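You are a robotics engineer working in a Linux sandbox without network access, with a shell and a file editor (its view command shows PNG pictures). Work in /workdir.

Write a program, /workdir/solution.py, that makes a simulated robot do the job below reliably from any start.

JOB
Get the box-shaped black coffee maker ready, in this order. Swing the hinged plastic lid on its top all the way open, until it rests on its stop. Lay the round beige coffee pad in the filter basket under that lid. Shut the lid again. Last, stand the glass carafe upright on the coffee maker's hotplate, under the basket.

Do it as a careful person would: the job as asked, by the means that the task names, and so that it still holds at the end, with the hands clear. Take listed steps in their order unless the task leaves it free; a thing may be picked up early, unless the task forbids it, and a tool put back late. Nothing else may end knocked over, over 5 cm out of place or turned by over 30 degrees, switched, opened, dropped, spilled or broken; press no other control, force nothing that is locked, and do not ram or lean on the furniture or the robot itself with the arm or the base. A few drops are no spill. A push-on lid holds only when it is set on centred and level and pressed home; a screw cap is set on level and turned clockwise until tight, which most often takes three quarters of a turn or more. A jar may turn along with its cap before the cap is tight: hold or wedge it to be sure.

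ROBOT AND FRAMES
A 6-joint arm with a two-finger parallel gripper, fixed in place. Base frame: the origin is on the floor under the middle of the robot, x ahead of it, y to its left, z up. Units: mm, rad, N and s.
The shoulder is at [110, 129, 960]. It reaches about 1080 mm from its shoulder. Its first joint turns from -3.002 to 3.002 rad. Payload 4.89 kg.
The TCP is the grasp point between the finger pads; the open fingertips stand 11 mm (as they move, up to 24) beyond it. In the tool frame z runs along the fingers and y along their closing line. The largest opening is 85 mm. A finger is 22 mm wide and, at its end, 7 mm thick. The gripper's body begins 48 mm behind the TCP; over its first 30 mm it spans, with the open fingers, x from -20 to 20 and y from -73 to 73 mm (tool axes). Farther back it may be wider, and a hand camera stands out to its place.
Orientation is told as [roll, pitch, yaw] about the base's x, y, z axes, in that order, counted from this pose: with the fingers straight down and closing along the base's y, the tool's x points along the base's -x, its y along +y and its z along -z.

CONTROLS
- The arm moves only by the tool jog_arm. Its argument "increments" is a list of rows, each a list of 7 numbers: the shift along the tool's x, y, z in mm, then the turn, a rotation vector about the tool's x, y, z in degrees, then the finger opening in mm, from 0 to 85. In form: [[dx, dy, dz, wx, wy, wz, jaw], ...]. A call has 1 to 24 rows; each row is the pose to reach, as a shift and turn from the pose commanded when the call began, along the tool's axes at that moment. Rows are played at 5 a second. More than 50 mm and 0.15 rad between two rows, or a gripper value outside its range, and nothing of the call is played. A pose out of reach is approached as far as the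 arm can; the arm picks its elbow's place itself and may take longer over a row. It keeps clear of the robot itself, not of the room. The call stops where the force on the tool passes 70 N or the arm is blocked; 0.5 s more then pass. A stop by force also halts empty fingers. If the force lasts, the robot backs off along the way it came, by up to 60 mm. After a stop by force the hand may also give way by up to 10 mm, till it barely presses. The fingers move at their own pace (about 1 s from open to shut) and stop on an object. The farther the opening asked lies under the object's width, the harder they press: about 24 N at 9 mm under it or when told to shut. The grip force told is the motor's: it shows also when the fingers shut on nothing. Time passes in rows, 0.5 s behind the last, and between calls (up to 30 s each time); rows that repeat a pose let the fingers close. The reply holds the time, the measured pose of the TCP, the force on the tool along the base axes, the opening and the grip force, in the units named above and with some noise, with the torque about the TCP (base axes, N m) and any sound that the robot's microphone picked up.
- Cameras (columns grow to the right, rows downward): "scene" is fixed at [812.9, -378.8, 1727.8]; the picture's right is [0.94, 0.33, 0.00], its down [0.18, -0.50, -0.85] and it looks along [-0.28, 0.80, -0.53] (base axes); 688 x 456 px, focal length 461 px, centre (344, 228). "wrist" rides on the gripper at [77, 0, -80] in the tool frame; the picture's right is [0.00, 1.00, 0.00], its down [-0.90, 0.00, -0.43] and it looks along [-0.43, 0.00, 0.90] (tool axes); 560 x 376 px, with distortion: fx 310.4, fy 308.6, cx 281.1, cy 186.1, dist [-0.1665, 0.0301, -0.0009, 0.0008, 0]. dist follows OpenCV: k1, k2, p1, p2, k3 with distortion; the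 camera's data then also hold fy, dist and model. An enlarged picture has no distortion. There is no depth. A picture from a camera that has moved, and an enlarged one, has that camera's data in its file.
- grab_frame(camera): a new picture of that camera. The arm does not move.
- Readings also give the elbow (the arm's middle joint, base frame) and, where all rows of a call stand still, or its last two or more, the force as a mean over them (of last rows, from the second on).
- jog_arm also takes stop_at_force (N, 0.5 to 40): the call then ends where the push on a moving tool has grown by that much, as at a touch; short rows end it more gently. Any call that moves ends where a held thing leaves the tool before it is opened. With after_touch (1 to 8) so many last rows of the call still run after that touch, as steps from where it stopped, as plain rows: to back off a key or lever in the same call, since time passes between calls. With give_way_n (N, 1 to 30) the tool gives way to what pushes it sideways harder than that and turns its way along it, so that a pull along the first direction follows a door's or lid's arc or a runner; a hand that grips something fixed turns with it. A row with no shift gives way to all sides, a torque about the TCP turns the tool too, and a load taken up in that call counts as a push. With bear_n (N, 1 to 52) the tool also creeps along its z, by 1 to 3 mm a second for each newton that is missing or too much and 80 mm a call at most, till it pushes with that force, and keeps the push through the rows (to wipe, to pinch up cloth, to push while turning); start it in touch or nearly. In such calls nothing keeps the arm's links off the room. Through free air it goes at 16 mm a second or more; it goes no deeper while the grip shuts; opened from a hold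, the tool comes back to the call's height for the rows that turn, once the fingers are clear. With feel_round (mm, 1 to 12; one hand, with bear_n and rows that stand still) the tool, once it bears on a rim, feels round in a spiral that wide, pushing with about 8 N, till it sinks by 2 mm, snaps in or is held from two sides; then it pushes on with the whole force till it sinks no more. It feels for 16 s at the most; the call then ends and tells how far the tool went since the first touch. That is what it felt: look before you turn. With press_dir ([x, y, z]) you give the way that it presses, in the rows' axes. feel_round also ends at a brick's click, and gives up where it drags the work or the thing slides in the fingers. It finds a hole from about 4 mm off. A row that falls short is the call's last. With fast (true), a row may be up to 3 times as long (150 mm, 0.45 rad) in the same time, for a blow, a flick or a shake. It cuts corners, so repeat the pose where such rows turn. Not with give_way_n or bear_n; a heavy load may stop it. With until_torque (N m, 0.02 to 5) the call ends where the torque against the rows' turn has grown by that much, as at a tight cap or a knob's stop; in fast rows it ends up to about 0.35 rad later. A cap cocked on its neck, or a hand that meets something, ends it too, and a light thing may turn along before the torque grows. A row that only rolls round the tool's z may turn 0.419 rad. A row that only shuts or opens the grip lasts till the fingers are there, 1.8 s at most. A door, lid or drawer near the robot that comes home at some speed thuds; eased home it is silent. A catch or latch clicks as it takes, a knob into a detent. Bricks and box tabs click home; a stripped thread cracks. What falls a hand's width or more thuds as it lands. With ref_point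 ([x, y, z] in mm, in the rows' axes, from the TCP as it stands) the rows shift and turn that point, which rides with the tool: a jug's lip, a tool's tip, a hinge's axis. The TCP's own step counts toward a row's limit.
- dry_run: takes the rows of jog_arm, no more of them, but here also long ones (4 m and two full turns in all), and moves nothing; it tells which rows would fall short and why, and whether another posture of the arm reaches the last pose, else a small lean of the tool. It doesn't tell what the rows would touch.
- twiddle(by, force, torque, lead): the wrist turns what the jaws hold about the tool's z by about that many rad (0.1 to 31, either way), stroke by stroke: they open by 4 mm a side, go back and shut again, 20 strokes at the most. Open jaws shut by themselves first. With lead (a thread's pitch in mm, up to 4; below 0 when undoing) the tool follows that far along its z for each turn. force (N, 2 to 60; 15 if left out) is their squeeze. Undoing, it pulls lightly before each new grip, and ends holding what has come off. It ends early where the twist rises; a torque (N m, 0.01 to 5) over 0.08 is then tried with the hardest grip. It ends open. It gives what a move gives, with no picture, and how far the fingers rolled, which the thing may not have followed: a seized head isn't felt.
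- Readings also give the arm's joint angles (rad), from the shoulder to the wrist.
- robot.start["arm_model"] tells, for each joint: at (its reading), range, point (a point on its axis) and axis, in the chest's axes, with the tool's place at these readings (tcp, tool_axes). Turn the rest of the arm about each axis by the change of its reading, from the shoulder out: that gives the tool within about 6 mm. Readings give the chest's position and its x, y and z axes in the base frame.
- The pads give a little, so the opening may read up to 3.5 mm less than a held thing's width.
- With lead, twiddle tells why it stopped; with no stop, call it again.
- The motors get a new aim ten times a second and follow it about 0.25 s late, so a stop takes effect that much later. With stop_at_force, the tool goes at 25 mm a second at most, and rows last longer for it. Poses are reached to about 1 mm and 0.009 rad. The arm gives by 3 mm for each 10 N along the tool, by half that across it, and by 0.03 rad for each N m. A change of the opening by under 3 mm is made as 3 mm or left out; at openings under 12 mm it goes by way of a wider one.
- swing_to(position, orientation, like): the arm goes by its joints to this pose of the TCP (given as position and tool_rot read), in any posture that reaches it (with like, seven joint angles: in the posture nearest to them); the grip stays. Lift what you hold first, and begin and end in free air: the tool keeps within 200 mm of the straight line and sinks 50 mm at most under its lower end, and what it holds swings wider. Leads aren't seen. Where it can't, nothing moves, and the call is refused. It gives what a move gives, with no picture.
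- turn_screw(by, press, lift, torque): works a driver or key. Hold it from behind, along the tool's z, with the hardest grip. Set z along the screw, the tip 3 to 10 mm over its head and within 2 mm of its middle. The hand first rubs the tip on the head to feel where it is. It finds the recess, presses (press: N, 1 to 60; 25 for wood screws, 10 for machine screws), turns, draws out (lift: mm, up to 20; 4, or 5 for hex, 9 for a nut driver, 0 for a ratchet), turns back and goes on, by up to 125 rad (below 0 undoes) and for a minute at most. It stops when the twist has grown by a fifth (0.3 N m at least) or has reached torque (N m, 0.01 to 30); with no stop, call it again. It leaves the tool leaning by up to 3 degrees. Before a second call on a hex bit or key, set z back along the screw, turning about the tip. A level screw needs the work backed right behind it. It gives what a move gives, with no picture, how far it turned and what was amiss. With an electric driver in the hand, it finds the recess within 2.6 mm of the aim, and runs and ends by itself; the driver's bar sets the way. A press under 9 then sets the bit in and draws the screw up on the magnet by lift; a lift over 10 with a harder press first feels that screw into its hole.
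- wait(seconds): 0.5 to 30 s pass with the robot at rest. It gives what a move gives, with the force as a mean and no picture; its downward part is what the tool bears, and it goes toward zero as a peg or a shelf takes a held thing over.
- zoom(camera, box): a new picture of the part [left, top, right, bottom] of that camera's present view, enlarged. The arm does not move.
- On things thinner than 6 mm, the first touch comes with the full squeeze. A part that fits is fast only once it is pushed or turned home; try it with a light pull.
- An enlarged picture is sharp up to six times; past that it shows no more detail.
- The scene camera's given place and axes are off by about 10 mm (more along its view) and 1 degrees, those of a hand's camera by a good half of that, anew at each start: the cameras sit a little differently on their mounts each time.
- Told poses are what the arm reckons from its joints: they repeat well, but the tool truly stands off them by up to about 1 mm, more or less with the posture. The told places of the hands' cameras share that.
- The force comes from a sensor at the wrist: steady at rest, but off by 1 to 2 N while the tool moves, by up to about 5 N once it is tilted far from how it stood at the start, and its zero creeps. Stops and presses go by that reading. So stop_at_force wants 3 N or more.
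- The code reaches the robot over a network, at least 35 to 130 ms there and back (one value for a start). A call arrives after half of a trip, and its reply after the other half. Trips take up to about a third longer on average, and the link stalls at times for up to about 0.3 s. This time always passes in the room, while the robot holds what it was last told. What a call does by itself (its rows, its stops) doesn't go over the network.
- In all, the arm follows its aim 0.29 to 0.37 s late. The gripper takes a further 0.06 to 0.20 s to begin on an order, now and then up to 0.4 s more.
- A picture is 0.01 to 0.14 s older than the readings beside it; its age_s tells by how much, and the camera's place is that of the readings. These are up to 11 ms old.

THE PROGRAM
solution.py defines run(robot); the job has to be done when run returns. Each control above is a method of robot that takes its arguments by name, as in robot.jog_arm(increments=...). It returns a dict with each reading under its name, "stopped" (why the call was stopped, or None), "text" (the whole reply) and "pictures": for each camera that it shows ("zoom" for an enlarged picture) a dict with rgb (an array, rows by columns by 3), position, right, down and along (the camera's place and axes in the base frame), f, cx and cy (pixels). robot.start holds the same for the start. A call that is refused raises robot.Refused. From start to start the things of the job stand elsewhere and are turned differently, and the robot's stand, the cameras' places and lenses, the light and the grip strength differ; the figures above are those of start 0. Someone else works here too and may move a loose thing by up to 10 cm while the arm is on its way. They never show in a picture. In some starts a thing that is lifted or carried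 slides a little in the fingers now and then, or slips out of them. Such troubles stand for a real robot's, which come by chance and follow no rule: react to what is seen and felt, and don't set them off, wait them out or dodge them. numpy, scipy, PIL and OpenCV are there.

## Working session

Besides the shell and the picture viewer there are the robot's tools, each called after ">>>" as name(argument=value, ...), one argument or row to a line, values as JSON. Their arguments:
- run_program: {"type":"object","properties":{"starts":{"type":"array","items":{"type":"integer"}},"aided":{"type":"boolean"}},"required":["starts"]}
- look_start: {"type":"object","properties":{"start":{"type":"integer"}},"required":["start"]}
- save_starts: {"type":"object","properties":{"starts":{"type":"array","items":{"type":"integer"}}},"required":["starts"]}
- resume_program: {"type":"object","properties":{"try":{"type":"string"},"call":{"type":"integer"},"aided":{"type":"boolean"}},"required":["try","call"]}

Start 0 reads:
clock: 0.0
position: [387.8, 16.5, 1478.1]
tool_rot: [0.0, 0.0, 0.002]
force: [0.0, 0.0, 0.0]
ft_torque: [0.0, 0.0, 0.0]
opening: 85.3
finger_force: 0.1
joint angles: [-0.37, -0.009, 0.0, 0.555, 0.546, 1.571, -0.372]
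elbow: [59.1, 7.9, 1385.0]
chest position: [0.0, -0.1, 959.9]
chest axes: [[1.0, 0.0, 0.0], [0.0, 1.0, 0.0], [0.0, 0.0, 1.0]]
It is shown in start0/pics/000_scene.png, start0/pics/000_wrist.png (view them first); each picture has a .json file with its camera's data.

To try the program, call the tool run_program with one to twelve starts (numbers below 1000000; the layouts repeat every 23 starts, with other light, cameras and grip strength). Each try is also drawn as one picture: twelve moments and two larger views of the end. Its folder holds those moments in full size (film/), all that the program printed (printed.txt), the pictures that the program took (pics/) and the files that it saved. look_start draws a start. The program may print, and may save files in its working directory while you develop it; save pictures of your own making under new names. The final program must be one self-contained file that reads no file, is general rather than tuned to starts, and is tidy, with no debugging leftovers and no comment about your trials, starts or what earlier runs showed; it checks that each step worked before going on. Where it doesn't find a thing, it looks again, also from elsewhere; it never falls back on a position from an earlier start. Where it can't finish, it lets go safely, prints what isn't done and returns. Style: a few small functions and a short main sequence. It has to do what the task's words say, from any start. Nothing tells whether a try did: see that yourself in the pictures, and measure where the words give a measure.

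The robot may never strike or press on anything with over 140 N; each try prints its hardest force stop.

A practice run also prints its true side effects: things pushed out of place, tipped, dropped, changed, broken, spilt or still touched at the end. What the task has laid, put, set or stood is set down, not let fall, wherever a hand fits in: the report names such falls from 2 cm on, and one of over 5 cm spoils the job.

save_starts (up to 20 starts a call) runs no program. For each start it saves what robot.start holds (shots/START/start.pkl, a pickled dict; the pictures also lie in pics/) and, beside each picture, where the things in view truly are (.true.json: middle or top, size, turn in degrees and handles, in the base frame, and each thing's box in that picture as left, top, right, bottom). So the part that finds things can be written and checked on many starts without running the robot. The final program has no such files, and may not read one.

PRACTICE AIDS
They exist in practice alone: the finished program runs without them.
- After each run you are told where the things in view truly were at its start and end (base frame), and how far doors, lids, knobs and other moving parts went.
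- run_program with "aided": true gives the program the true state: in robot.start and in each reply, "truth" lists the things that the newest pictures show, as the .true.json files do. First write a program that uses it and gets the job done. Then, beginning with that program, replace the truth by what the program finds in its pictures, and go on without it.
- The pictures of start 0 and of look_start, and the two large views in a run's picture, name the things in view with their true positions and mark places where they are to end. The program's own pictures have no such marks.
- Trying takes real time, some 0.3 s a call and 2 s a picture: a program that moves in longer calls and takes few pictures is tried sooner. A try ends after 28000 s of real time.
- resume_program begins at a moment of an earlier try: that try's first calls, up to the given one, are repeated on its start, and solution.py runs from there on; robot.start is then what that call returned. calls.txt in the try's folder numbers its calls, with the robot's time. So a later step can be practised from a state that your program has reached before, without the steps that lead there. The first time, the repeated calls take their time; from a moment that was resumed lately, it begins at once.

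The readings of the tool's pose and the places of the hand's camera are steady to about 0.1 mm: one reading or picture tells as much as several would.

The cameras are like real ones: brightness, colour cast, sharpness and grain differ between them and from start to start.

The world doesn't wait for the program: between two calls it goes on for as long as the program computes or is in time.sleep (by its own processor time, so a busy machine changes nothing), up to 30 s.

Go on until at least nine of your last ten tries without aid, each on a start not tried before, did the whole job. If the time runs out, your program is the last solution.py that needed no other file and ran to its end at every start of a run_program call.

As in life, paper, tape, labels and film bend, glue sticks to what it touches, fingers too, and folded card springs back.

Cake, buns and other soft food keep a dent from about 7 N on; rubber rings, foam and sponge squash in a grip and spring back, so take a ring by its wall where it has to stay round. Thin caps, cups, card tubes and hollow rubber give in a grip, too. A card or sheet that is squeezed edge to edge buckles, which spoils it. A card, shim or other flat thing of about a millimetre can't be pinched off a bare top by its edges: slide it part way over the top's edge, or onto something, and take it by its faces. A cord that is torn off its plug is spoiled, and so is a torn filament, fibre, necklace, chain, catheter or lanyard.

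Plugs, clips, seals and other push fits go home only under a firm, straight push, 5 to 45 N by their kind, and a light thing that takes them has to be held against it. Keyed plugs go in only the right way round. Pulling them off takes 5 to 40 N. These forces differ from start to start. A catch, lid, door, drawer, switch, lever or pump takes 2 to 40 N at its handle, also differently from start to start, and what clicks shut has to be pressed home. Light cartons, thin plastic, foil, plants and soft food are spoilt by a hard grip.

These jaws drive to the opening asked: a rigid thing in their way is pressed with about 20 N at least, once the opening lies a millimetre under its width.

```bash
cd /workdir; ls -laR . | head -50; cat start0/pics/*.json; nproc; free -g; python3 -c "import cv2, scipy, numpy; print(cv2.__version__, scipy.__version__, numpy.__version__)"; pip list 2>/dev/null
```

```text
.:
total 16
drwxr-xr-x  4 agent agent 4096 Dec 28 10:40 .
drwxr-xr-x 22 root  root  4096 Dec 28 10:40 ..
drwxr-xr-x  2 agent agent 4096 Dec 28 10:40 pics
drwxr-xr-x  3 agent agent 4096 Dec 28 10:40 start0

./pics:
total 8
drwxr-xr-x 2 agent agent 4096 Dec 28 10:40 .
drwxr-xr-x 4 agent agent 4096 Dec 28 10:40 ..

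./start0:
total 12
drwxr-xr-x 3 agent agent 4096 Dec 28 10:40 .
drwxr-xr-x 4 agent agent 4096 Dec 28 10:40 ..
drwxr-xr-x 2 agent agent 4096 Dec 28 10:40 pics

./start0/pics:
total 748
drwxr-xr-x 2 agent agent   4096 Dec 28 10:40 .
drwxr-xr-x 3 agent agent   4096 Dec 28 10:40 ..
-rw-r--r-- 1 agent agent    196 Jan  1  1970 000_scene.json
-rw-r--r-- 1 agent agent 476273 Jan  1  1970 000_scene.png
-rw-r--r-- 1 agent agent    272 Jan  1  1970 000_wrist.json
-rw-r--r-- 1 agent agent 269475 Jan  1  1970 000_wrist.png
{"position": [812.9, -378.8, 1727.8], "right": [0.9428, 0.3333, 0.0], "down": [0.1753, -0.4958, -0.8505], "along": [-0.2835, 0.8019, -0.5259], "f": 460.6, "cx": 344.0, "cy": 228.0, "age_s": 0.084}{"position": [309.5, 16.2, 1558.2], "right": [-0.0008, 1.0, -0.0005], "down": [0.9025, 0.001, 0.4306], "along": [0.4306, -0.0001, -0.9025], "f": 310.4, "cx": 281.1, "cy": 186.1, "fy": 308.6, "dist": [-0.1665, 0.0301, -0.0009, 0.0008, 0], "model": "radial", "age_s": 0.031}2
               total        used        free      shared  buff/cache   available
Mem:               3           0           3           0           0           3
Swap:              0           0           0
4.12.0 1.16.1 2.3.5
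```

View /workdir/start0/pics/000_scene.png

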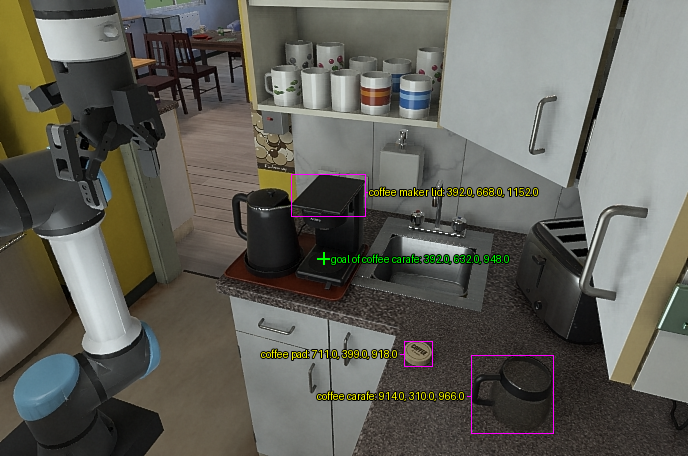

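View /workdir/start0/pics/000_wrist.png

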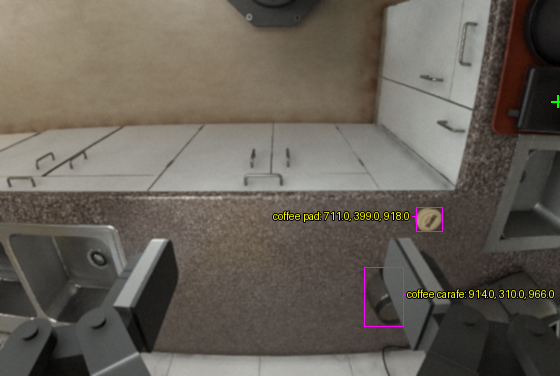

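>>> save_starts(
  starts=[0,1,2,3,4,5,6,7,8,9,10,11,12,13,14,15,16,17,18,19],
)

```text
shots/0: start.pkl, pics/000_scene.true.json, pics/000_wrist.true.json
shots/1: start.pkl, pics/000_scene.true.json, pics/000_wrist.true.json
shots/2: start.pkl, pics/000_scene.true.json, pics/000_wrist.true.json
shots/3: start.pkl, pics/000_scene.true.json, pics/000_wrist.true.json
shots/4: start.pkl, pics/000_scene.true.json, pics/000_wrist.true.json
shots/5: start.pkl, pics/000_scene.true.json, pics/000_wrist.true.json
shots/6: start.pkl, pics/000_scene.true.json, pics/000_wrist.true.json
shots/7: start.pkl, pics/000_scene.true.json, pics/000_wrist.true.json
shots/8: start.pkl, pics/000_scene.true.json, pics/000_wrist.true.json
shots/9: start.pkl, pics/000_scene.true.json, pics/000_wrist.true.json
shots/10: start.pkl, pics/000_scene.true.json, pics/000_wrist.true.json
shots/11: start.pkl, pics/000_scene.true.json, pics/000_wrist.true.json
shots/12: start.pkl, pics/000_scene.true.json, pics/000_wrist.true.json
shots/13: start.pkl, pics/000_scene.true.json, pics/000_wrist.true.json
shots/14: start.pkl, pics/000_scene.true.json, pics/000_wrist.true.json
shots/15: start.pkl, pics/000_scene.true.json, pics/000_wrist.true.json
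shots/16: start.pkl, pics/000_scene.true.json, pics/000_wrist.true.json
shots/17: start.pkl, pics/000_scene.true.json, pics/000_wrist.true.json
shots/18: start.pkl, pics/000_scene.true.json, pics/000_wrist.true.json
shots/19: start.pkl, pics/000_scene.true.json, pics/000_wrist.true.json
```

```bash
cd /workdir; ls -R shots/0; cat shots/0/pics/*.true.json; python3 -c "
import pickle
d=pickle.load(open('shots/0/start.pkl','rb'))
for k,v in d.items():
    if k=='pictures':
        for c,p in v.items(): print(c,{a:(b if a!='rgb' else b.shape) for a,b in p.items()})
    else: print(k,v)
"
```

```text
shots/0:
pics
start.pkl

shots/0/pics:
000_scene.json
000_scene.png
000_scene.true.json
000_wrist.json
000_wrist.png
000_wrist.true.json
{"time_s": 0.0, "things": [{"name": "coffee maker lid", "centre": [392.0, 668.0, 1152.0], "handles": [[392.0, 557.0, 1153.0]], "moves": "turns", "axis": [-1.0, 0.0, 0.0], "pivot": [392.0, 772.0, 1158.0], "now": -0.0, "shut_open": [0.0, 88.0], "box": [291, 174, 365, 216]}, {"name": "coffee pad", "centre": [711.0, 399.0, 918.0], "size": [64.0, 62.0, 16.0], "yaw": -24.0, "tilt": 0, "foot_top_z": [910.0, 926.0], "box": [404, 341, 432, 366]}, {"name": "coffee carafe", "centre": [914.0, 310.0, 966.0], "size": [157.0, 110.0, 112.0], "yaw": -160.0, "tilt": 0, "foot_top_z": [910.0, 1022.0], "box": [471, 355, 553, 433]}, {"name": "coffee maker hotplate", "top": [392.0, 632.0, 948.0], "size": [100.0, 100.0], "yaw": 0.0}]}{"time_s": 0.0, "things": [{"name": "coffee maker lid", "centre": [392.0, 668.0, 1152.0], "handles": [[392.0, 557.0, 1153.0]], "moves": "turns", "axis": [-1.0, 0.0, 0.0], "pivot": [392.0, 772.0, 1158.0], "now": -0.0, "shut_open": [0.0, 88.0]}, {"name": "coffee pad", "centre": [711.0, 399.0, 918.0], "size": [64.0, 62.0, 16.0], "yaw": -24.0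, "tilt": 0, "foot_top_z": [910.0, 926.0], "box": [416, 207, 442, 231]}, {"name": "coffee carafe", "centre": [914.0, 310.0, 966.0], "size": [157.0, 110.0, 112.0], "yaw": -160.0, "tilt": 0, "foot_top_z": [910.0, 1022.0], "box": [364, 267, 403, 326]}, {"name": "coffee maker hotplate", "top": [392.0, 632.0, 948.0], "size": [100.0, 100.0], "yaw": 0.0}]}stopped None
text clock: 0.0
position: [387.8, 16.5, 1478.1]
tool_rot: [0.0, 0.0, 0.002]
force: [0.0, 0.0, 0.0]
ft_torque: [0.0, 0.0, 0.0]
opening: 85.3
finger_force: 0.1
joint angles: [-0.37, -0.009, 0.0, 0.555, 0.546, 1.571, -0.372]
elbow: [59.1, 7.9, 1385.0]
chest position: [0.0, -0.1, 959.9]
chest axes: [[1.0, 0.0, 0.0], [0.0, 1.0, 0.0], [0.0, 0.0, 1.0]]
clock 0.0
position [387.8, 16.5, 1478.1]
tool_rot [0.0, 0.0, 0.002]
force [0.0, 0.0, 0.0]
ft_torque [0.0, 0.0, 0.0]
opening 85.3
finger_force 0.1
joint angles [-0.37, -0.009, 0.0, 0.555, 0.546, 1.571, -0.372]
elbow [59.1, 7.9, 1385.0]
chest position [0.0, -0.1, 959.9]
chest axes [[1.0, 0.0, 0.0], [0.0, 1.0, 0.0], [0.0, 0.0, 1.0]]
scene {'position': array([ 812.9, -378.8, 1727.8]), 'right': array([0.9428, 0.3333, 0.    ]), 'down': array([ 0.1753, -0.4958, -0.8505]), 'along': array([-0.2835,  0.8019, -0.5259]), 'f': 460.6, 'cx': 344.0, 'cy': 228.0, 'age_s': 0.084, 'rgb': (456, 688, 3)}
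wrist {'position': array([ 309.5,   16.2, 1558.2]), 'right': array([-8.e-04,  1.e+00, -5.e-04]), 'down': array([0.9025, 0.001 , 0.4306]), 'along': array([ 4.306e-01, -1.000e-04, -9.025e-01]), 'f': 310.4, 'cx': 281.1, 'cy': 186.1, 'fy': 308.6, 'dist': array([-0.1665,  0.0301, -0.0009,  0.0008,  0.    ]), 'model': 'radial', 'age_s': 0.031, 'rgb': (376, 560, 3)}
arm_model {'at': [-0.37088, -0.00942, 0.0, 0.55484, 0.54559, 1.5708, -0.37228], 'range': [[-2.96706, 2.96706], [-1.65806, 1.95477], [0.0, 0.0], [0.03491, 2.86234], [-1.15192, 4.76475], [-2.96706, 2.96706], [-3.05433, 3.05433]], 'point': [[60.0, 0.0, 0.0], [110.0, 128.6, 0.0], [110.0, 128.6, 0.0], [58.8, 8.0, 425.0], [248.4, -65.7, 760.1], [294.4, 52.6, 760.1], [387.6, 16.4, 660.1]], 'axis': [[0.0, 0.0, 1.0], [0.3624, 0.932, 0.0], [0.0, 0.0, 0.0], [0.3624, 0.932, 0.0], [-0.3624, -0.932, 0.0], [-0.932, 0.3624, -0.0002], [0.0001, -0.0001, -1.0]], 'slides': [False, False, False, False, False, False, False], 'tcp': [387.6, 16.4, 518.1], 'tool_axes': [[-1.0, -0.0015, -0.0001], [-0.0015, 1.0, -0.0001], [0.0001, -0.0001, -1.0]]}
```

>>> save_starts(
  starts=[20,21,22,23,24,25,26,27,28,29,30,31,32,33,34,35,36,37,38,39],
)

```text
shots/20: start.pkl, pics/000_scene.true.json, pics/000_wrist.true.json
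shots/21: start.pkl, pics/000_scene.true.json, pics/000_wrist.true.json
shots/22: start.pkl, pics/000_scene.true.json, pics/000_wrist.true.json
shots/23: start.pkl, pics/000_scene.true.json, pics/000_wrist.true.json
shots/24: start.pkl, pics/000_scene.true.json, pics/000_wrist.true.json
shots/25: start.pkl, pics/000_scene.true.json, pics/000_wrist.true.json
shots/26: start.pkl, pics/000_scene.true.json, pics/000_wrist.true.json
shots/27: start.pkl, pics/000_scene.true.json, pics/000_wrist.true.json
shots/28: start.pkl, pics/000_scene.true.json, pics/000_wrist.true.json
shots/29: start.pkl, pics/000_scene.true.json, pics/000_wrist.true.json
shots/30: start.pkl, pics/000_scene.true.json, pics/000_wrist.true.json
shots/31: start.pkl, pics/000_scene.true.json, pics/000_wrist.true.json
shots/32: start.pkl, pics/000_scene.true.json, pics/000_wrist.true.json
shots/33: start.pkl, pics/000_scene.true.json, pics/000_wrist.true.json
shots/34: start.pkl, pics/000_scene.true.json, pics/000_wrist.true.json
shots/35: start.pkl, pics/000_scene.true.json, pics/000_wrist.true.json
shots/36: start.pkl, pics/000_scene.true.json, pics/000_wrist.true.json
shots/37: start.pkl, pics/000_scene.true.json, pics/000_wrist.true.json
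shots/38: start.pkl, pics/000_scene.true.json, pics/000_wrist.true.json
shots/39: start.pkl, pics/000_scene.true.json, pics/000_wrist.true.json
```

```bash
cd /workdir; cat > show.py <<'E'
import json,pickle,sys
for s in range(40):
    d=pickle.load(open(f'shots/{s}/start.pkl','rb'))
    t=json.load(open(f'shots/{s}/pics/000_scene.true.json'))
    T={x['name']:x for x in t['things']}
    l=T.get('coffee maker lid',{});p=T.get('coffee pad',{});c=T.get('coffee carafe',{});h=T.get('coffee maker hotplate',{})
    print(s,'pos',d['position'],d['tool_rot'],'chest',d['chest position'],'cam',d['pictures']['scene']['position'],d['pictures']['scene']['along'],d['pictures']['scene']['f'])
    print('   lid',l.get('centre'),l.get('handles'),l.get('axis'),l.get('pivot'),l.get('now'),l.get('shut_open'),'hot',h.get('top'),h.get('size'),h.get('yaw'))
    print('   pad',p.get('centre'),p.get('size'),p.get('yaw'),'car',c.get('centre'),c.get('size'),c.get('yaw'), [k for k in T if not k.startswith('coffee')])
E
python3 show.py
```

```text
0 pos [387.8, 16.5, 1478.1] [0.0, 0.0, 0.002] chest [0.0, -0.1, 959.9] cam [ 812.9 -378.8 1727.8] [-0.2835  0.8019 -0.5259] 460.6
   lid [392.0, 668.0, 1152.0] [[392.0, 557.0, 1153.0]] [-1.0, 0.0, 0.0] [392.0, 772.0, 1158.0] -0.0 [0.0, 88.0] hot [392.0, 632.0, 948.0] [100.0, 100.0] 0.0
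   pad [711.0, 399.0, 918.0] [64.0, 62.0, 16.0] -24.0 car [914.0, 310.0, 966.0] [157.0, 110.0, 112.0] -160.0 []
1 pos [247.2, 299.0, 1477.8] [0.0, 0.0, 0.0] chest [-0.0, -0.1, 959.9] cam [ 740.6 -251.5 1998.6] [-0.1338  0.5854 -0.7996] 372.7
   lid [442.0, 668.0, 1152.0] [[442.0, 557.0, 1153.0]] [-1.0, 0.0, 0.0] [442.0, 772.0, 1158.0] -0.0 [0.0, 88.0] hot [442.0, 632.0, 948.0] [100.0, 100.0] 0.0
   pad [785.0, 423.0, 918.0] [64.0, 62.0, 16.0] 169.0 car [1089.0, 82.0, 966.0] [157.0, 110.0, 112.0] -19.0 []
2 pos [375.5, 204.1, 1229.8] [0.0, -0.001, 0.0] chest [-0.0, 0.1, 959.9] cam [-394.6 -502.5 2085.5] [ 0.6603 -0.0948 -0.745 ] 540.0
   lid [668.0, -392.0, 1152.0] [[557.0, -392.0, 1153.0]] [0.0, 1.0, 0.0] [772.0, -392.0, 1158.0] -0.0 [0.0, 88.0] hot [632.0, -392.0, 948.0] [100.0, 100.0] -90.0
   pad [407.0, -731.0, 918.0] [64.0, 62.0, 16.0] 97.0 car [95.0, -1016.0, 966.0] [157.0, 110.0, 112.0] 91.0 []
3 pos [356.8, -151.8, 1477.8] [0.0, 0.0, 0.002] chest [0.0, -0.0, 960.0] cam [  155.6 -1199.7  1950. ] [ 0.3821  0.7096 -0.592 ] 496.1
   lid [784.0, 160.0, 1152.0] [[706.0, 82.0, 1153.0]] [-0.71, 0.71, 0.0] [858.0, 234.0, 1158.0] -0.0 [0.0, 88.0] hot [760.0, 135.0, 948.0] [100.0, 100.0] -45.0
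   pad [924.0, -331.0, 918.0] [64.0, 62.0, 16.0] -51.0 car [649.0, -674.0, 966.0] [157.0, 110.0, 112.0] 16.0 []
4 pos [308.3, 235.7, 1478.0] [0.0, 0.0, 0.0] chest [0.1, 0.0, 960.1] cam [ 569.4 -294.1 1880.4] [ 0.063   0.7113 -0.7001] 476.9
   lid [492.0, 568.0, 1152.0] [[492.0, 457.0, 1153.0]] [-1.0, 0.0, 0.0] [492.0, 672.0, 1158.0] -0.0 [0.0, 88.0] hot [492.0, 532.0, 948.0] [100.0, 100.0] 0.0
   pad [872.0, 330.0, 918.0] [64.0, 62.0, 16.0] -61.0 car [1029.0, 155.0, 966.0] [157.0, 110.0, 112.0] -107.0 []
5 pos [376.1, -91.7, 1478.3] [-0.002, -0.002, 0.0] chest [0.1, -0.0, 960.1] cam [ 472.7 -925.4 2034.4] [ 0.1226  0.5661 -0.8152] 321.8
   lid [784.0, 160.0, 1152.0] [[706.0, 82.0, 1153.0]] [-0.71, 0.71, 0.0] [858.0, 234.0, 1158.0] -0.0 [0.0, 88.0] hot [760.0, 135.0, 948.0] [100.0, 100.0] -45.0
   pad [815.0, -240.0, 918.0] [64.0, 62.0, 16.0] 0.0 car [557.0, -810.0, 966.0] [157.0, 110.0, 112.0] 84.0 []
6 pos [383.8, -59.2, 1477.8] [0.001, 0.0, 0.0] chest [-0.1, -0.1, 960.0] cam [ 952.2 -839.1 1861.8] [-0.2315  0.8406 -0.4896] 619.9
   lid [492.0, 568.0, 1152.0] [[492.0, 457.0, 1153.0]] [-1.0, 0.0, 0.0] [492.0, 672.0, 1158.0] -0.0 [0.0, 88.0] hot [492.0, 532.0, 948.0] [100.0, 100.0] 0.0
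   pad [824.0, 89.0, 918.0] [64.0, 62.0, 16.0] 0.0 car [1023.0, 162.0, 966.0] [157.0, 110.0, 112.0] 30.0 []
7 pos [386.6, 30.9, 1478.0] [0.0, 0.0, 0.0] chest [0.0, -0.1, 960.0] cam [1010.6 -255.2 1768.2] [-0.5782  0.5044 -0.6413] 362.8
   lid [392.0, 618.0, 1152.0] [[392.0, 507.0, 1153.0]] [-1.0, 0.0, 0.0] [392.0, 722.0, 1158.0] -0.0 [0.0, 88.0] hot [392.0, 582.0, 948.0] [100.0, 100.0] 0.0
   pad [715.0, 285.0, 918.0] [64.0, 62.0, 16.0] -148.0 car [857.0, 63.0, 966.0] [157.0, 110.0, 112.0] -85.0 []
8 pos [40.9, 385.6, 1477.9] [0.0, 0.0, 0.0] chest [0.1, 0.0, 960.1] cam [ 514.9 -267.2 2000. ] [ 0.0478  0.6239 -0.78  ] 435.1
   lid [392.0, 668.0, 1152.0] [[392.0, 557.0, 1153.0]] [-1.0, 0.0, 0.0] [392.0, 772.0, 1158.0] -0.0 [0.0, 88.0] hot [392.0, 632.0, 948.0] [100.0, 100.0] 0.0
   pad [916.0, 373.0, 918.0] [64.0, 62.0, 16.0] -54.0 car [936.0, 84.0, 966.0] [157.0, 110.0, 112.0] -112.0 []
9 pos [263.5, -285.4, 1477.9] [0.0, -0.002, 0.0] chest [0.0, -0.1, 960.0] cam [ 449.6 -890.  1731.4] [ 0.1052  0.8056 -0.5831] 408.1
   lid [714.0, 89.0, 1152.0] [[636.0, 11.0, 1153.0]] [-0.71, 0.71, 0.0] [788.0, 163.0, 1158.0] -0.0 [0.0, 88.0] hot [689.0, 64.0, 948.0] [100.0, 100.0] -45.0
   pad [639.0, -440.0, 918.0] [64.0, 62.0, 16.0] -110.0 car [775.0, -365.0, 966.0] [157.0, 110.0, 112.0] 119.0 []
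10 pos [307.4, 237.2, 1477.8] [0.0, 0.0, 0.0] chest [0.2, 0.2, 960.2] cam [1068.7 -338.8 1774.2] [-0.4404  0.6319 -0.6378] 354.8
   lid [442.0, 618.0, 1152.0] [[442.0, 507.0, 1153.0]] [-1.0, 0.0, 0.0] [442.0, 722.0, 1158.0] -0.0 [0.0, 88.0] hot [442.0, 582.0, 948.0] [100.0, 100.0] 0.0
   pad [802.0, 229.0, 918.0] [64.0, 62.0, 16.0] -48.0 car [973.0, 14.0, 966.0] [157.0, 110.0, 112.0] -128.0 []
11 pos [384.0, 57.5, 1478.0] [0.0, 0.0, 0.0] chest [-0.0, 0.1, 960.2] cam [ 892.6 -853.8 1842.5] [-0.1944  0.8318 -0.5199] 524.3
   lid [442.0, 568.0, 1152.0] [[442.0, 457.0, 1153.0]] [-1.0, 0.0, 0.0] [442.0, 672.0, 1158.0] -0.0 [0.0, 88.0] hot [442.0, 532.0, 948.0] [100.0, 100.0] 0.0
   pad [842.0, 286.0, 918.0] [64.0, 62.0, 16.0] -11.0 car [917.0, -67.0, 966.0] [157.0, 110.0, 112.0] 160.0 []
12 pos [376.8, 92.9, 1478.0] [0.0, 0.0, 0.0] chest [-0.1, 0.0, 960.1] cam [ 164.3 -717.6 1754. ] [ 0.5216  0.6129 -0.5936] 432.8
   lid [749.0, 54.0, 1152.0] [[671.0, -25.0, 1153.0]] [-0.71, 0.71, 0.0] [823.0, 128.0, 1158.0] -0.0 [0.0, 88.0] hot [724.0, 29.0, 948.0] [100.0, 100.0] -45.0
   pad [834.0, -353.0, 918.0] [64.0, 62.0, 16.0] -25.0 car [762.0, -530.0, 966.0] [157.0, 110.0, 112.0] -75.0 ['mug', 'kettle lid']
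13 pos [506.3, 205.0, 1229.6] [0.0, 0.0, 0.0] chest [0.1, 0.2, 959.9] cam [ -666.5 -1129.9  2011.5] [ 0.7002  0.4132 -0.5822] 589.9
   lid [618.0, -392.0, 1152.0] [[507.0, -392.0, 1153.0]] [0.0, 1.0, 0.0] [722.0, -392.0, 1158.0] -0.0 [0.0, 88.0] hot [582.0, -392.0, 948.0] [100.0, 100.0] -90.0
   pad [104.0, -706.0, 918.0] [64.0, 62.0, 16.0] 169.0 car [160.0, -940.0, 966.0] [157.0, 110.0, 112.0] 116.0 ['kettle lid']
14 pos [249.3, 297.3, 1477.8] [0.0, 0.0, 0.0] chest [-0.0, 0.0, 959.9] cam [ 687.8 -379.4 1850. ] [-0.0873  0.769  -0.6332] 493.9
   lid [392.0, 568.0, 1152.0] [[392.0, 457.0, 1153.0]] [-1.0, 0.0, 0.0] [392.0, 672.0, 1158.0] -0.0 [0.0, 88.0] hot [392.0, 532.0, 948.0] [100.0, 100.0] 0.0
   pad [823.0, 215.0, 918.0] [64.0, 62.0, 16.0] -59.0 car [1025.0, 234.0, 966.0] [157.0, 110.0, 112.0] -100.0 ['mug', 'kettle lid']
15 pos [370.8, 114.5, 1478.1] [0.0, 0.0, -0.001] chest [-0.1, -0.1, 960.0] cam [ 344.4 -831.2 1690.4] [ 0.2177  0.8061 -0.5503] 367.2
   lid [608.0, 478.0, 1152.0] [[530.0, 400.0, 1153.0]] [-0.71, 0.71, 0.0] [681.0, 552.0, 1158.0] -0.0 [0.0, 88.0] hot [583.0, 453.0, 948.0] [100.0, 100.0] -45.0
   pad [781.0, -220.0, 918.0] [64.0, 62.0, 16.0] 8.0 car [430.0, -348.0, 966.0] [157.0, 110.0, 112.0] 10.0 []
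16 pos [335.2, 195.6, 1477.6] [0.0, 0.0, 0.0] chest [-0.0, 0.0, 960.2] cam [ 704.8 -210.5 1890.4] [-0.1342  0.6918 -0.7095] 470.7
   lid [442.0, 618.0, 1152.0] [[442.0, 507.0, 1153.0]] [-1.0, 0.0, 0.0] [442.0, 722.0, 1158.0] -0.0 [0.0, 88.0] hot [442.0, 582.0, 948.0] [100.0, 100.0] 0.0
   pad [983.0, 381.0, 918.0] [64.0, 62.0, 16.0] -124.0 car [821.0, 274.0, 966.0] [157.0, 110.0, 112.0] -103.0 []
17 pos [375.5, 99.1, 1478.0] [-0.002, -0.002, 0.0] chest [-0.0, -0.1, 960.1] cam [ 108.1 -760.7 1882.3] [ 0.4674  0.5462 -0.6951] 416.8
   lid [608.0, 124.0, 1152.0] [[530.0, 46.0, 1153.0]] [-0.71, 0.71, 0.0] [682.0, 198.0, 1158.0] -0.0 [0.0, 88.0] hot [583.0, 99.0, 948.0] [100.0, 100.0] -45.0
   pad [780.0, -489.0, 918.0] [64.0, 62.0, 16.0] -126.0 car [670.0, -676.0, 966.0] [157.0, 110.0, 112.0] 118.0 ['mug', 'kettle lid']
18 pos [386.6, -34.9, 1477.8] [0.0, 0.0, 0.0] chest [0.1, -0.0, 960.0] cam [ 651.1 -443.6 1779. ] [-0.0565  0.8241 -0.5637] 479.7
   lid [442.0, 618.0, 1152.0] [[442.0, 507.0, 1153.0]] [-1.0, 0.0, 0.0] [442.0, 722.0, 1158.0] -0.0 [0.0, 88.0] hot [442.0, 582.0, 948.0] [100.0, 100.0] 0.0
   pad [755.0, 266.0, 918.0] [64.0, 62.0, 16.0] 178.0 car [993.0, 197.0, 966.0] [157.0, 110.0, 112.0] -91.0 []
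19 pos [385.2, 50.8, 1477.9] [0.0, 0.0, 0.002] chest [0.1, -0.1, 959.9] cam [ 903.  -153.3 1812.1] [-0.522   0.5199 -0.6762] 395.3
   lid [392.0, 618.0, 1152.0] [[392.0, 507.0, 1153.0]] [-1.0, 0.0, 0.0] [392.0, 722.0, 1158.0] -0.0 [0.0, 88.0] hot [392.0, 582.0, 948.0] [100.0, 100.0] 0.0
   pad [726.0, 396.0, 918.0] [64.0, 62.0, 16.0] -62.0 car [789.0, 220.0, 966.0] [157.0, 110.0, 112.0] 81.0 []
20 pos [364.7, 133.1, 1478.1] [0.0, 0.0, 0.0] chest [0.1, 0.1, 960.0] cam [ 805.4 -396.3 1820.8] [-0.178   0.7326 -0.657 ] 387.2
   lid [442.0, 618.0, 1152.0] [[442.0, 507.0, 1153.0]] [-1.0, 0.0, 0.0] [442.0, 722.0, 1158.0] -0.0 [0.0, 88.0] hot [442.0, 582.0, 948.0] [100.0, 100.0] 0.0
   pad [1026.0, 311.0, 918.0] [64.0, 62.0, 16.0] -21.0 car [970.0, 65.0, 966.0] [157.0, 110.0, 112.0] 95.0 []
21 pos [386.8, 29.0, 1499.6] [0.0, 0.0, 0.0] chest [-0.0, 0.0, 959.9] cam [ 792.2 -131.7 1918.4] [-0.4091  0.4666 -0.7842] 383.4
   lid [392.0, 618.0, 1152.0] [[392.0, 507.0, 1153.0]] [-1.0, 0.0, 0.0] [392.0, 722.0, 1158.0] -0.0 [0.0, 88.0] hot [392.0, 582.0, 948.0] [100.0, 100.0] 0.0
   pad [777.0, 277.0, 918.0] [64.0, 62.0, 16.0] 89.0 car [767.0, 128.0, 966.0] [157.0, 110.0, 112.0] 24.0 []
22 pos [359.6, 147.9, 1478.3] [0.002, -0.004, 0.002] chest [0.0, 0.2, 959.8] cam [ -25.1  845.6 2032.7] [ 0.4328 -0.5643 -0.703 ] 626.4
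   lid [537.0, 407.0, 1152.0] [[459.0, 329.0, 1153.0]] [-0.71, 0.71, 0.0] [611.0, 481.0, 1158.0] -0.0 [0.0, 88.0] hot [512.0, 382.0, 948.0] [100.0, 100.0] -45.0
   pad [726.0, -283.0, 918.0] [64.0, 62.0, 16.0] -31.0 car [522.0, -345.0, 966.0] [157.0, 110.0, 112.0] -72.0 []
23 pos [365.7, 130.3, 1477.9] [0.001, 0.0, 0.0] chest [-0.1, -0.0, 959.7] cam [ 922.2 -259.3 1735.4] [-0.446   0.6865 -0.5743] 410.1
   lid [392.0, 668.0, 1152.0] [[392.0, 557.0, 1153.0]] [-1.0, 0.0, 0.0] [392.0, 772.0, 1158.0] -0.0 [0.0, 88.0] hot [392.0, 632.0, 948.0] [100.0, 100.0] 0.0
   pad [711.0, 399.0, 918.0] [64.0, 62.0, 16.0] -24.0 car [914.0, 310.0, 966.0] [157.0, 110.0, 112.0] -160.0 []
24 pos [189.9, 338.7, 1477.8] [0.0, 0.0, 0.0] chest [0.1, 0.0, 960.1] cam [ 918.5 -493.  1710.1] [-0.2186  0.8064 -0.5494] 393.0
   lid [442.0, 668.0, 1152.0] [[442.0, 557.0, 1153.0]] [-1.0, 0.0, 0.0] [442.0, 772.0, 1158.0] -0.0 [0.0, 88.0] hot [442.0, 632.0, 948.0] [100.0, 100.0] 0.0
   pad [785.0, 423.0, 918.0] [64.0, 62.0, 16.0] 169.0 car [1089.0, 82.0, 966.0] [157.0, 110.0, 112.0] -19.0 []
25 pos [336.8, -193.1, 1477.9] [0.0, 0.0, 0.0] chest [0.1, -0.0, 959.9] cam [-310.3 -956.4 1855.3] [ 0.6413  0.3327 -0.6914] 357.3
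   lid [668.0, -392.0, 1152.0] [[557.0, -392.0, 1153.0]] [0.0, 1.0, 0.0] [772.0, -392.0, 1158.0] -0.0 [0.0, 88.0] hot [632.0, -392.0, 948.0] [100.0, 100.0] -90.0
   pad [407.0, -731.0, 918.0] [64.0, 62.0, 16.0] 97.0 car [95.0, -1016.0, 966.0] [157.0, 110.0, 112.0] 91.0 []
26 pos [384.6, 54.0, 1477.3] [0.002, 0.002, 0.0] chest [-0.0, -0.1, 960.0] cam [  82.  -724.6 1816.3] [ 0.5553  0.5145 -0.6534] 377.3
   lid [784.0, 160.0, 1152.0] [[706.0, 82.0, 1153.0]] [-0.71, 0.71, 0.0] [858.0, 234.0, 1158.0] -0.0 [0.0, 88.0] hot [760.0, 135.0, 948.0] [100.0, 100.0] -45.0
   pad [924.0, -331.0, 918.0] [64.0, 62.0, 16.0] -51.0 car [649.0, -674.0, 966.0] [157.0, 110.0, 112.0] 16.0 []
27 pos [230.3, 311.7, 1478.4] [0.002, 0.0, 0.0] chest [-0.2, -0.0, 959.8] cam [ 801.6 -366.8 1825.5] [-0.179   0.7354 -0.6535] 423.0
   lid [492.0, 568.0, 1152.0] [[492.0, 457.0, 1153.0]] [-1.0, 0.0, 0.0] [492.0, 672.0, 1158.0] -0.0 [0.0, 88.0] hot [492.0, 532.0, 948.0] [100.0, 100.0] 0.0
   pad [872.0, 330.0, 918.0] [64.0, 62.0, 16.0] -61.0 car [1029.0, 155.0, 966.0] [157.0, 110.0, 112.0] -107.0 ['mug', 'kettle lid']
28 pos [364.2, -132.1, 1478.4] [-0.002, 0.002, 0.006] chest [0.1, 0.1, 959.9] cam [ -23.6 -846.2 1817.6] [ 0.6056  0.4773 -0.6367] 370.7
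   lid [784.0, 160.0, 1152.0] [[706.0, 82.0, 1153.0]] [-0.71, 0.71, 0.0] [858.0, 234.0, 1158.0] -0.0 [0.0, 88.0] hot [760.0, 135.0, 948.0] [100.0, 100.0] -45.0
   pad [815.0, -239.0, 918.0] [64.0, 62.0, 16.0] 0.0 car [558.0, -810.0, 966.0] [157.0, 110.0, 112.0] 84.0 []
29 pos [384.6, -52.9, 1478.2] [0.0, -0.001, 0.0] chest [-0.0, -0.0, 960.2] cam [ 819.2 -482.6 1791.9] [-0.2114  0.7803 -0.5886] 446.4
   lid [492.0, 568.0, 1152.0] [[492.0, 457.0, 1153.0]] [-1.0, 0.0, 0.0] [492.0, 672.0, 1158.0] -0.0 [0.0, 88.0] hot [492.0, 532.0, 948.0] [100.0, 100.0] 0.0
   pad [824.0, 89.0, 918.0] [64.0, 62.0, 16.0] 0.0 car [1023.0, 162.0, 966.0] [157.0, 110.0, 112.0] 30.0 []
30 pos [30.3, 387.0, 1478.3] [0.002, -0.002, 0.0] chest [0.1, -0.1, 960.1] cam [  543.3 -1152.8  2078. ] [ 0.0081  0.8591 -0.5117] 626.4
   lid [392.0, 618.0, 1152.0] [[392.0, 507.0, 1153.0]] [-1.0, 0.0, 0.0] [392.0, 722.0, 1158.0] -0.0 [0.0, 88.0] hot [392.0, 582.0, 948.0] [100.0, 100.0] 0.0
   pad [715.0, 285.0, 918.0] [64.0, 62.0, 16.0] -148.0 car [857.0, 63.0, 966.0] [157.0, 110.0, 112.0] -85.0 ['mug', 'kettle lid', 'drinking glass']
31 pos [245.6, 300.5, 1477.9] [0.0, 0.0, 0.0] chest [0.1, 0.1, 960.2] cam [ 721.8 -327.9 1856. ] [-0.144   0.696  -0.7035] 365.8
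   lid [392.0, 668.0, 1152.0] [[392.0, 557.0, 1153.0]] [-1.0, 0.0, 0.0] [392.0, 772.0, 1158.0] -0.0 [0.0, 88.0] hot [392.0, 632.0, 948.0] [100.0, 100.0] 0.0
   pad [916.0, 373.0, 918.0] [64.0, 62.0, 16.0] -54.0 car [936.0, 84.0, 966.0] [157.0, 110.0, 112.0] -112.0 []
32 pos [346.6, -174.6, 1478.2] [0.0, 0.0, 0.0] chest [-0.1, 0.1, 960.0] cam [ 463.5 -889.1 1691.4] [ 0.2058  0.8042 -0.5575] 399.0
   lid [714.0, 89.0, 1152.0] [[636.0, 11.0, 1153.0]] [-0.71, 0.71, 0.0] [788.0, 163.0, 1158.0] -0.0 [0.0, 88.0] hot [689.0, 64.0, 948.0] [100.0, 100.0] -45.0
   pad [639.0, -441.0, 918.0] [64.0, 62.0, 16.0] -111.0 car [775.0, -365.0, 966.0] [157.0, 110.0, 112.0] 119.0 []
33 pos [336.9, 191.8, 1478.0] [0.0, 0.0, 0.0] chest [-0.0, -0.0, 959.8] cam [ 891.6 -437.8 1755.9] [-0.2496  0.7433 -0.6207] 361.1
   lid [442.0, 618.0, 1152.0] [[442.0, 507.0, 1153.0]] [-1.0, 0.0, 0.0] [442.0, 722.0, 1158.0] -0.0 [0.0, 88.0] hot [442.0, 582.0, 948.0] [100.0, 100.0] 0.0
   pad [802.0, 229.0, 918.0] [64.0, 62.0, 16.0] -48.0 car [973.0, 14.0, 966.0] [157.0, 110.0, 112.0] -128.0 []
34 pos [110.8, 372.7, 1477.6] [0.0, 0.0, -0.002] chest [0.1, -0.0, 959.9] cam [ 749.4 -578.  1734.7] [-0.1562  0.7976 -0.5826] 382.3
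   lid [442.0, 568.0, 1152.0] [[442.0, 457.0, 1153.0]] [-1.0, 0.0, 0.0] [442.0, 672.0, 1158.0] -0.0 [0.0, 88.0] hot [442.0, 532.0, 948.0] [100.0, 100.0] 0.0
   pad [842.0, 286.0, 918.0] [64.0, 62.0, 16.0] -11.0 car [917.0, -67.0, 966.0] [157.0, 110.0, 112.0] 160.0 ['mug', 'kettle lid']
35 pos [308.7, 235.1, 1477.7] [0.0, 0.002, 0.0] chest [0.0, -0.1, 960.0] cam [ 169.9 -591.7 1955.7] [ 0.5137  0.4354 -0.7393] 506.1
   lid [749.0, 54.0, 1152.0] [[671.0, -24.0, 1153.0]] [-0.71, 0.71, 0.0] [823.0, 128.0, 1158.0] -0.0 [0.0, 88.0] hot [724.0, 29.0, 948.0] [100.0, 100.0] -45.0
   pad [834.0, -353.0, 918.0] [64.0, 62.0, 16.0] -25.0 car [762.0, -530.0, 966.0] [157.0, 110.0, 112.0] -75.0 ['mug']
36 pos [506.9, 206.4, 1229.5] [0.001, -0.002, 0.002] chest [-0.1, 0.1, 960.0] cam [-586.7 -324.4 1844.5] [ 0.8058 -0.2067 -0.5549] 550.6
   lid [618.0, -392.0, 1152.0] [[507.0, -392.0, 1153.0]] [0.0, 1.0, 0.0] [722.0, -392.0, 1158.0] -0.0 [0.0, 88.0] hot [582.0, -392.0, 948.0] [100.0, 100.0] -90.0
   pad [104.0, -706.0, 918.0] [64.0, 62.0, 16.0] 169.0 car [160.0, -940.0, 966.0] [157.0, 110.0, 112.0] 116.0 ['kettle lid']
37 pos [115.5, 370.3, 1477.7] [0.002, 0.0, 0.0] chest [0.0, 0.2, 960.0] cam [  904.7 -1037.   2230.8] [-0.196   0.7926 -0.5773] 626.4
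   lid [392.0, 568.0, 1152.0] [[392.0, 457.0, 1153.0]] [-1.0, 0.0, 0.0] [392.0, 672.0, 1158.0] -0.0 [0.0, 88.0] hot [392.0, 532.0, 948.0] [100.0, 100.0] 0.0
   pad [823.0, 215.0, 918.0] [64.0, 62.0, 16.0] -59.0 car [1025.0, 234.0, 966.0] [157.0, 110.0, 112.0] -100.0 ['mug', 'drinking glass', 'kettle lid']
38 pos [367.7, 122.6, 1478.0] [0.0, 0.0, 0.0] chest [0.0, 0.1, 960.0] cam [ -84.1  853.8 2049.4] [ 0.4726 -0.5362 -0.6993] 626.4
   lid [608.0, 478.0, 1152.0] [[530.0, 400.0, 1153.0]] [-0.71, 0.71, 0.0] [681.0, 552.0, 1158.0] -0.0 [0.0, 88.0] hot [583.0, 453.0, 948.0] [100.0, 100.0] -45.0
   pad [781.0, -220.0, 918.0] [64.0, 62.0, 16.0] 8.0 car [430.0, -348.0, 966.0] [157.0, 110.0, 112.0] 10.0 []
39 pos [142.6, 360.7, 1478.0] [0.0, 0.0, 0.0] chest [-0.1, -0.2, 960.0] cam [ 778.6 -609.2 2020.8] [-0.1744  0.7765 -0.6055] 626.4
   lid [442.0, 618.0, 1152.0] [[442.0, 507.0, 1153.0]] [-1.0, 0.0, 0.0] [442.0, 722.0, 1158.0] -0.0 [0.0, 88.0] hot [442.0, 582.0, 948.0] [100.0, 100.0] 0.0
   pad [983.0, 381.0, 918.0] [64.0, 62.0, 16.0] -124.0 car [821.0, 274.0, 966.0] [157.0, 110.0, 112.0] -103.0 ['mug', 'kettle lid']
```

```bash
cd /workdir; mkdir -p v; cat > mont.py <<'E'
import cv2,sys,numpy as np
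def mont(files,out,cols=3,scale=1.0,labels=None):
    ims=[cv2.imread(f) if isinstance(f,str) else f for f in files]
    h=max(i.shape[0] for i in ims);w=max(i.shape[1] for i in ims)
    rows=(len(ims)+cols-1)//cols
    M=np.zeros((rows*h,cols*w,3),np.uint8)
    for k,i in enumerate(ims):
        i=i.copy()
        if labels: cv2.putText(i,str(labels[k]),(5,22),0,0.7,(0,255,255),2)
        M[(k//cols)*h:(k//cols)*h+i.shape[0],(k%cols)*w:(k%cols)*w+i.shape[1]]=i
    if scale!=1: M=cv2.resize(M,None,fx=scale,fy=scale,interpolation=cv2.INTER_AREA if scale<1 else cv2.INTER_CUBIC)
    cv2.imwrite(out,M)
if __name__=='__main__':
    out=sys.argv[1];cols=int(sys.argv[2]);sc=float(sys.argv[3]);fs=sys.argv[4:]
    mont(fs,out,cols,sc,[f.split('/')[-1][:-4] for f in fs])
E
python3 -c "
from mont import mont
r=range(1,13);mont([f'shots/{s}/pics/000_scene.png' for s in r],'v/a.png',3,0.9,list(r))
r=range(13,25);mont([f'shots/{s}/pics/000_scene.png' for s in r],'v/b.png',3,0.9,list(r))
"; grep -h -A0 mug shots/37/pics/000_scene.true.json
```

```text
{"time_s": 0.0, "things": [{"name": "coffee maker lid", "centre": [392.0, 568.0, 1152.0], "handles": [[392.0, 457.0, 1153.0]], "moves": "turns", "axis": [-1.0, 0.0, 0.0], "pivot": [392.0, 672.0, 1158.0], "now": -0.0, "shut_open": [0.0, 88.0], "box": [261, 174, 321, 215]}, {"name": "coffee pad", "centre": [823.0, 215.0, 918.0], "size": [64.0, 62.0, 16.0], "yaw": -59.0, "tilt": 0, "foot_top_z": [910.0, 926.0], "box": [393, 337, 416, 357]}, {"name": "coffee carafe", "centre": [1025.0, 234.0, 966.0], "size": [157.0, 110.0, 112.0], "yaw": -100.0, "tilt": 0, "foot_top_z": [910.0, 1022.0], "box": [458, 314, 500, 367]}, {"name": "coffee maker hotplate", "top": [392.0, 532.0, 948.0], "size": [100.0, 100.0], "yaw": 0.0}, {"name": "mug", "centre":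 [207.0, 695.0, 1399.0], "size": [109.0, 76.0, 92.0], "yaw": 180.0, "tilt": 0, "foot_top_z": [1353.0, 1445.0], "box": [229, 82, 262, 120]}, {"name": "drinking glass", "centre": [192.0, 708.0, 1662.0], "size": [62.0, 59.0, 85.0], "yaw": 0.0, "tilt": 0, "foot_top_z": [1619.0, 1704.0], "box": [222, 0, 244, 33]}, {"name": "mug", "centre": [309.0, 709.0, 1399.0], "size": [109.0, 76.0, 92.0], "yaw": 100.0, "tilt": 0, "foot_top_z": [1353.0, 1445.0], "box": [263, 85, 289, 123]}, {"name": "kettle lid", "centre": [219.0, 527.0, 1130.0], "handles": [[236.0, 526.0, 1153.0]], "moves": "turns", "axis": [-0.14, -0.99, 0.0], "pivot": [162.0, 536.0, 1130.0], "now": -0.0, "shut_open": [0.0, 82.0], "box": [219, 190, 256, 210]}, {"name": "drinking glass", "centre": [261.0, 707.0, 1662.0], "size": [62.0, 59.0, 85.0], "yaw": -13.0, "tilt": 0, "foot_top_z": [1619.0, 1704.0], "box": [245, 0, 266, 35]}, {"name": "drinking glass", "centre": [330.0, 707.0, 1662.0], "size": [62.0, 59.0, 85.0], "yaw": -13.0, "tilt": 0, "foot_top_z": [1619.0, 1704.0], "box": [267, 2, 289, 37]}, {"name": "mug", "centre": [392.0, 709.0, 1399.0], "size": [109.0, 76.0, 92.0], "yaw": 110.0, "tilt": 0, "foot_top_z": [1353.0, 1445.0], "box": [289, 88, 315, 126]}, {"name": "drinking glass", "centre": [190.0, 774.0, 1662.0], "size": [62.0, 59.0, 85.0], "yaw": -9.0, "tilt": 0, "foot_top_z": [1619.0, 1704.0], "box": [243, 0, 251, 26]}]}
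```

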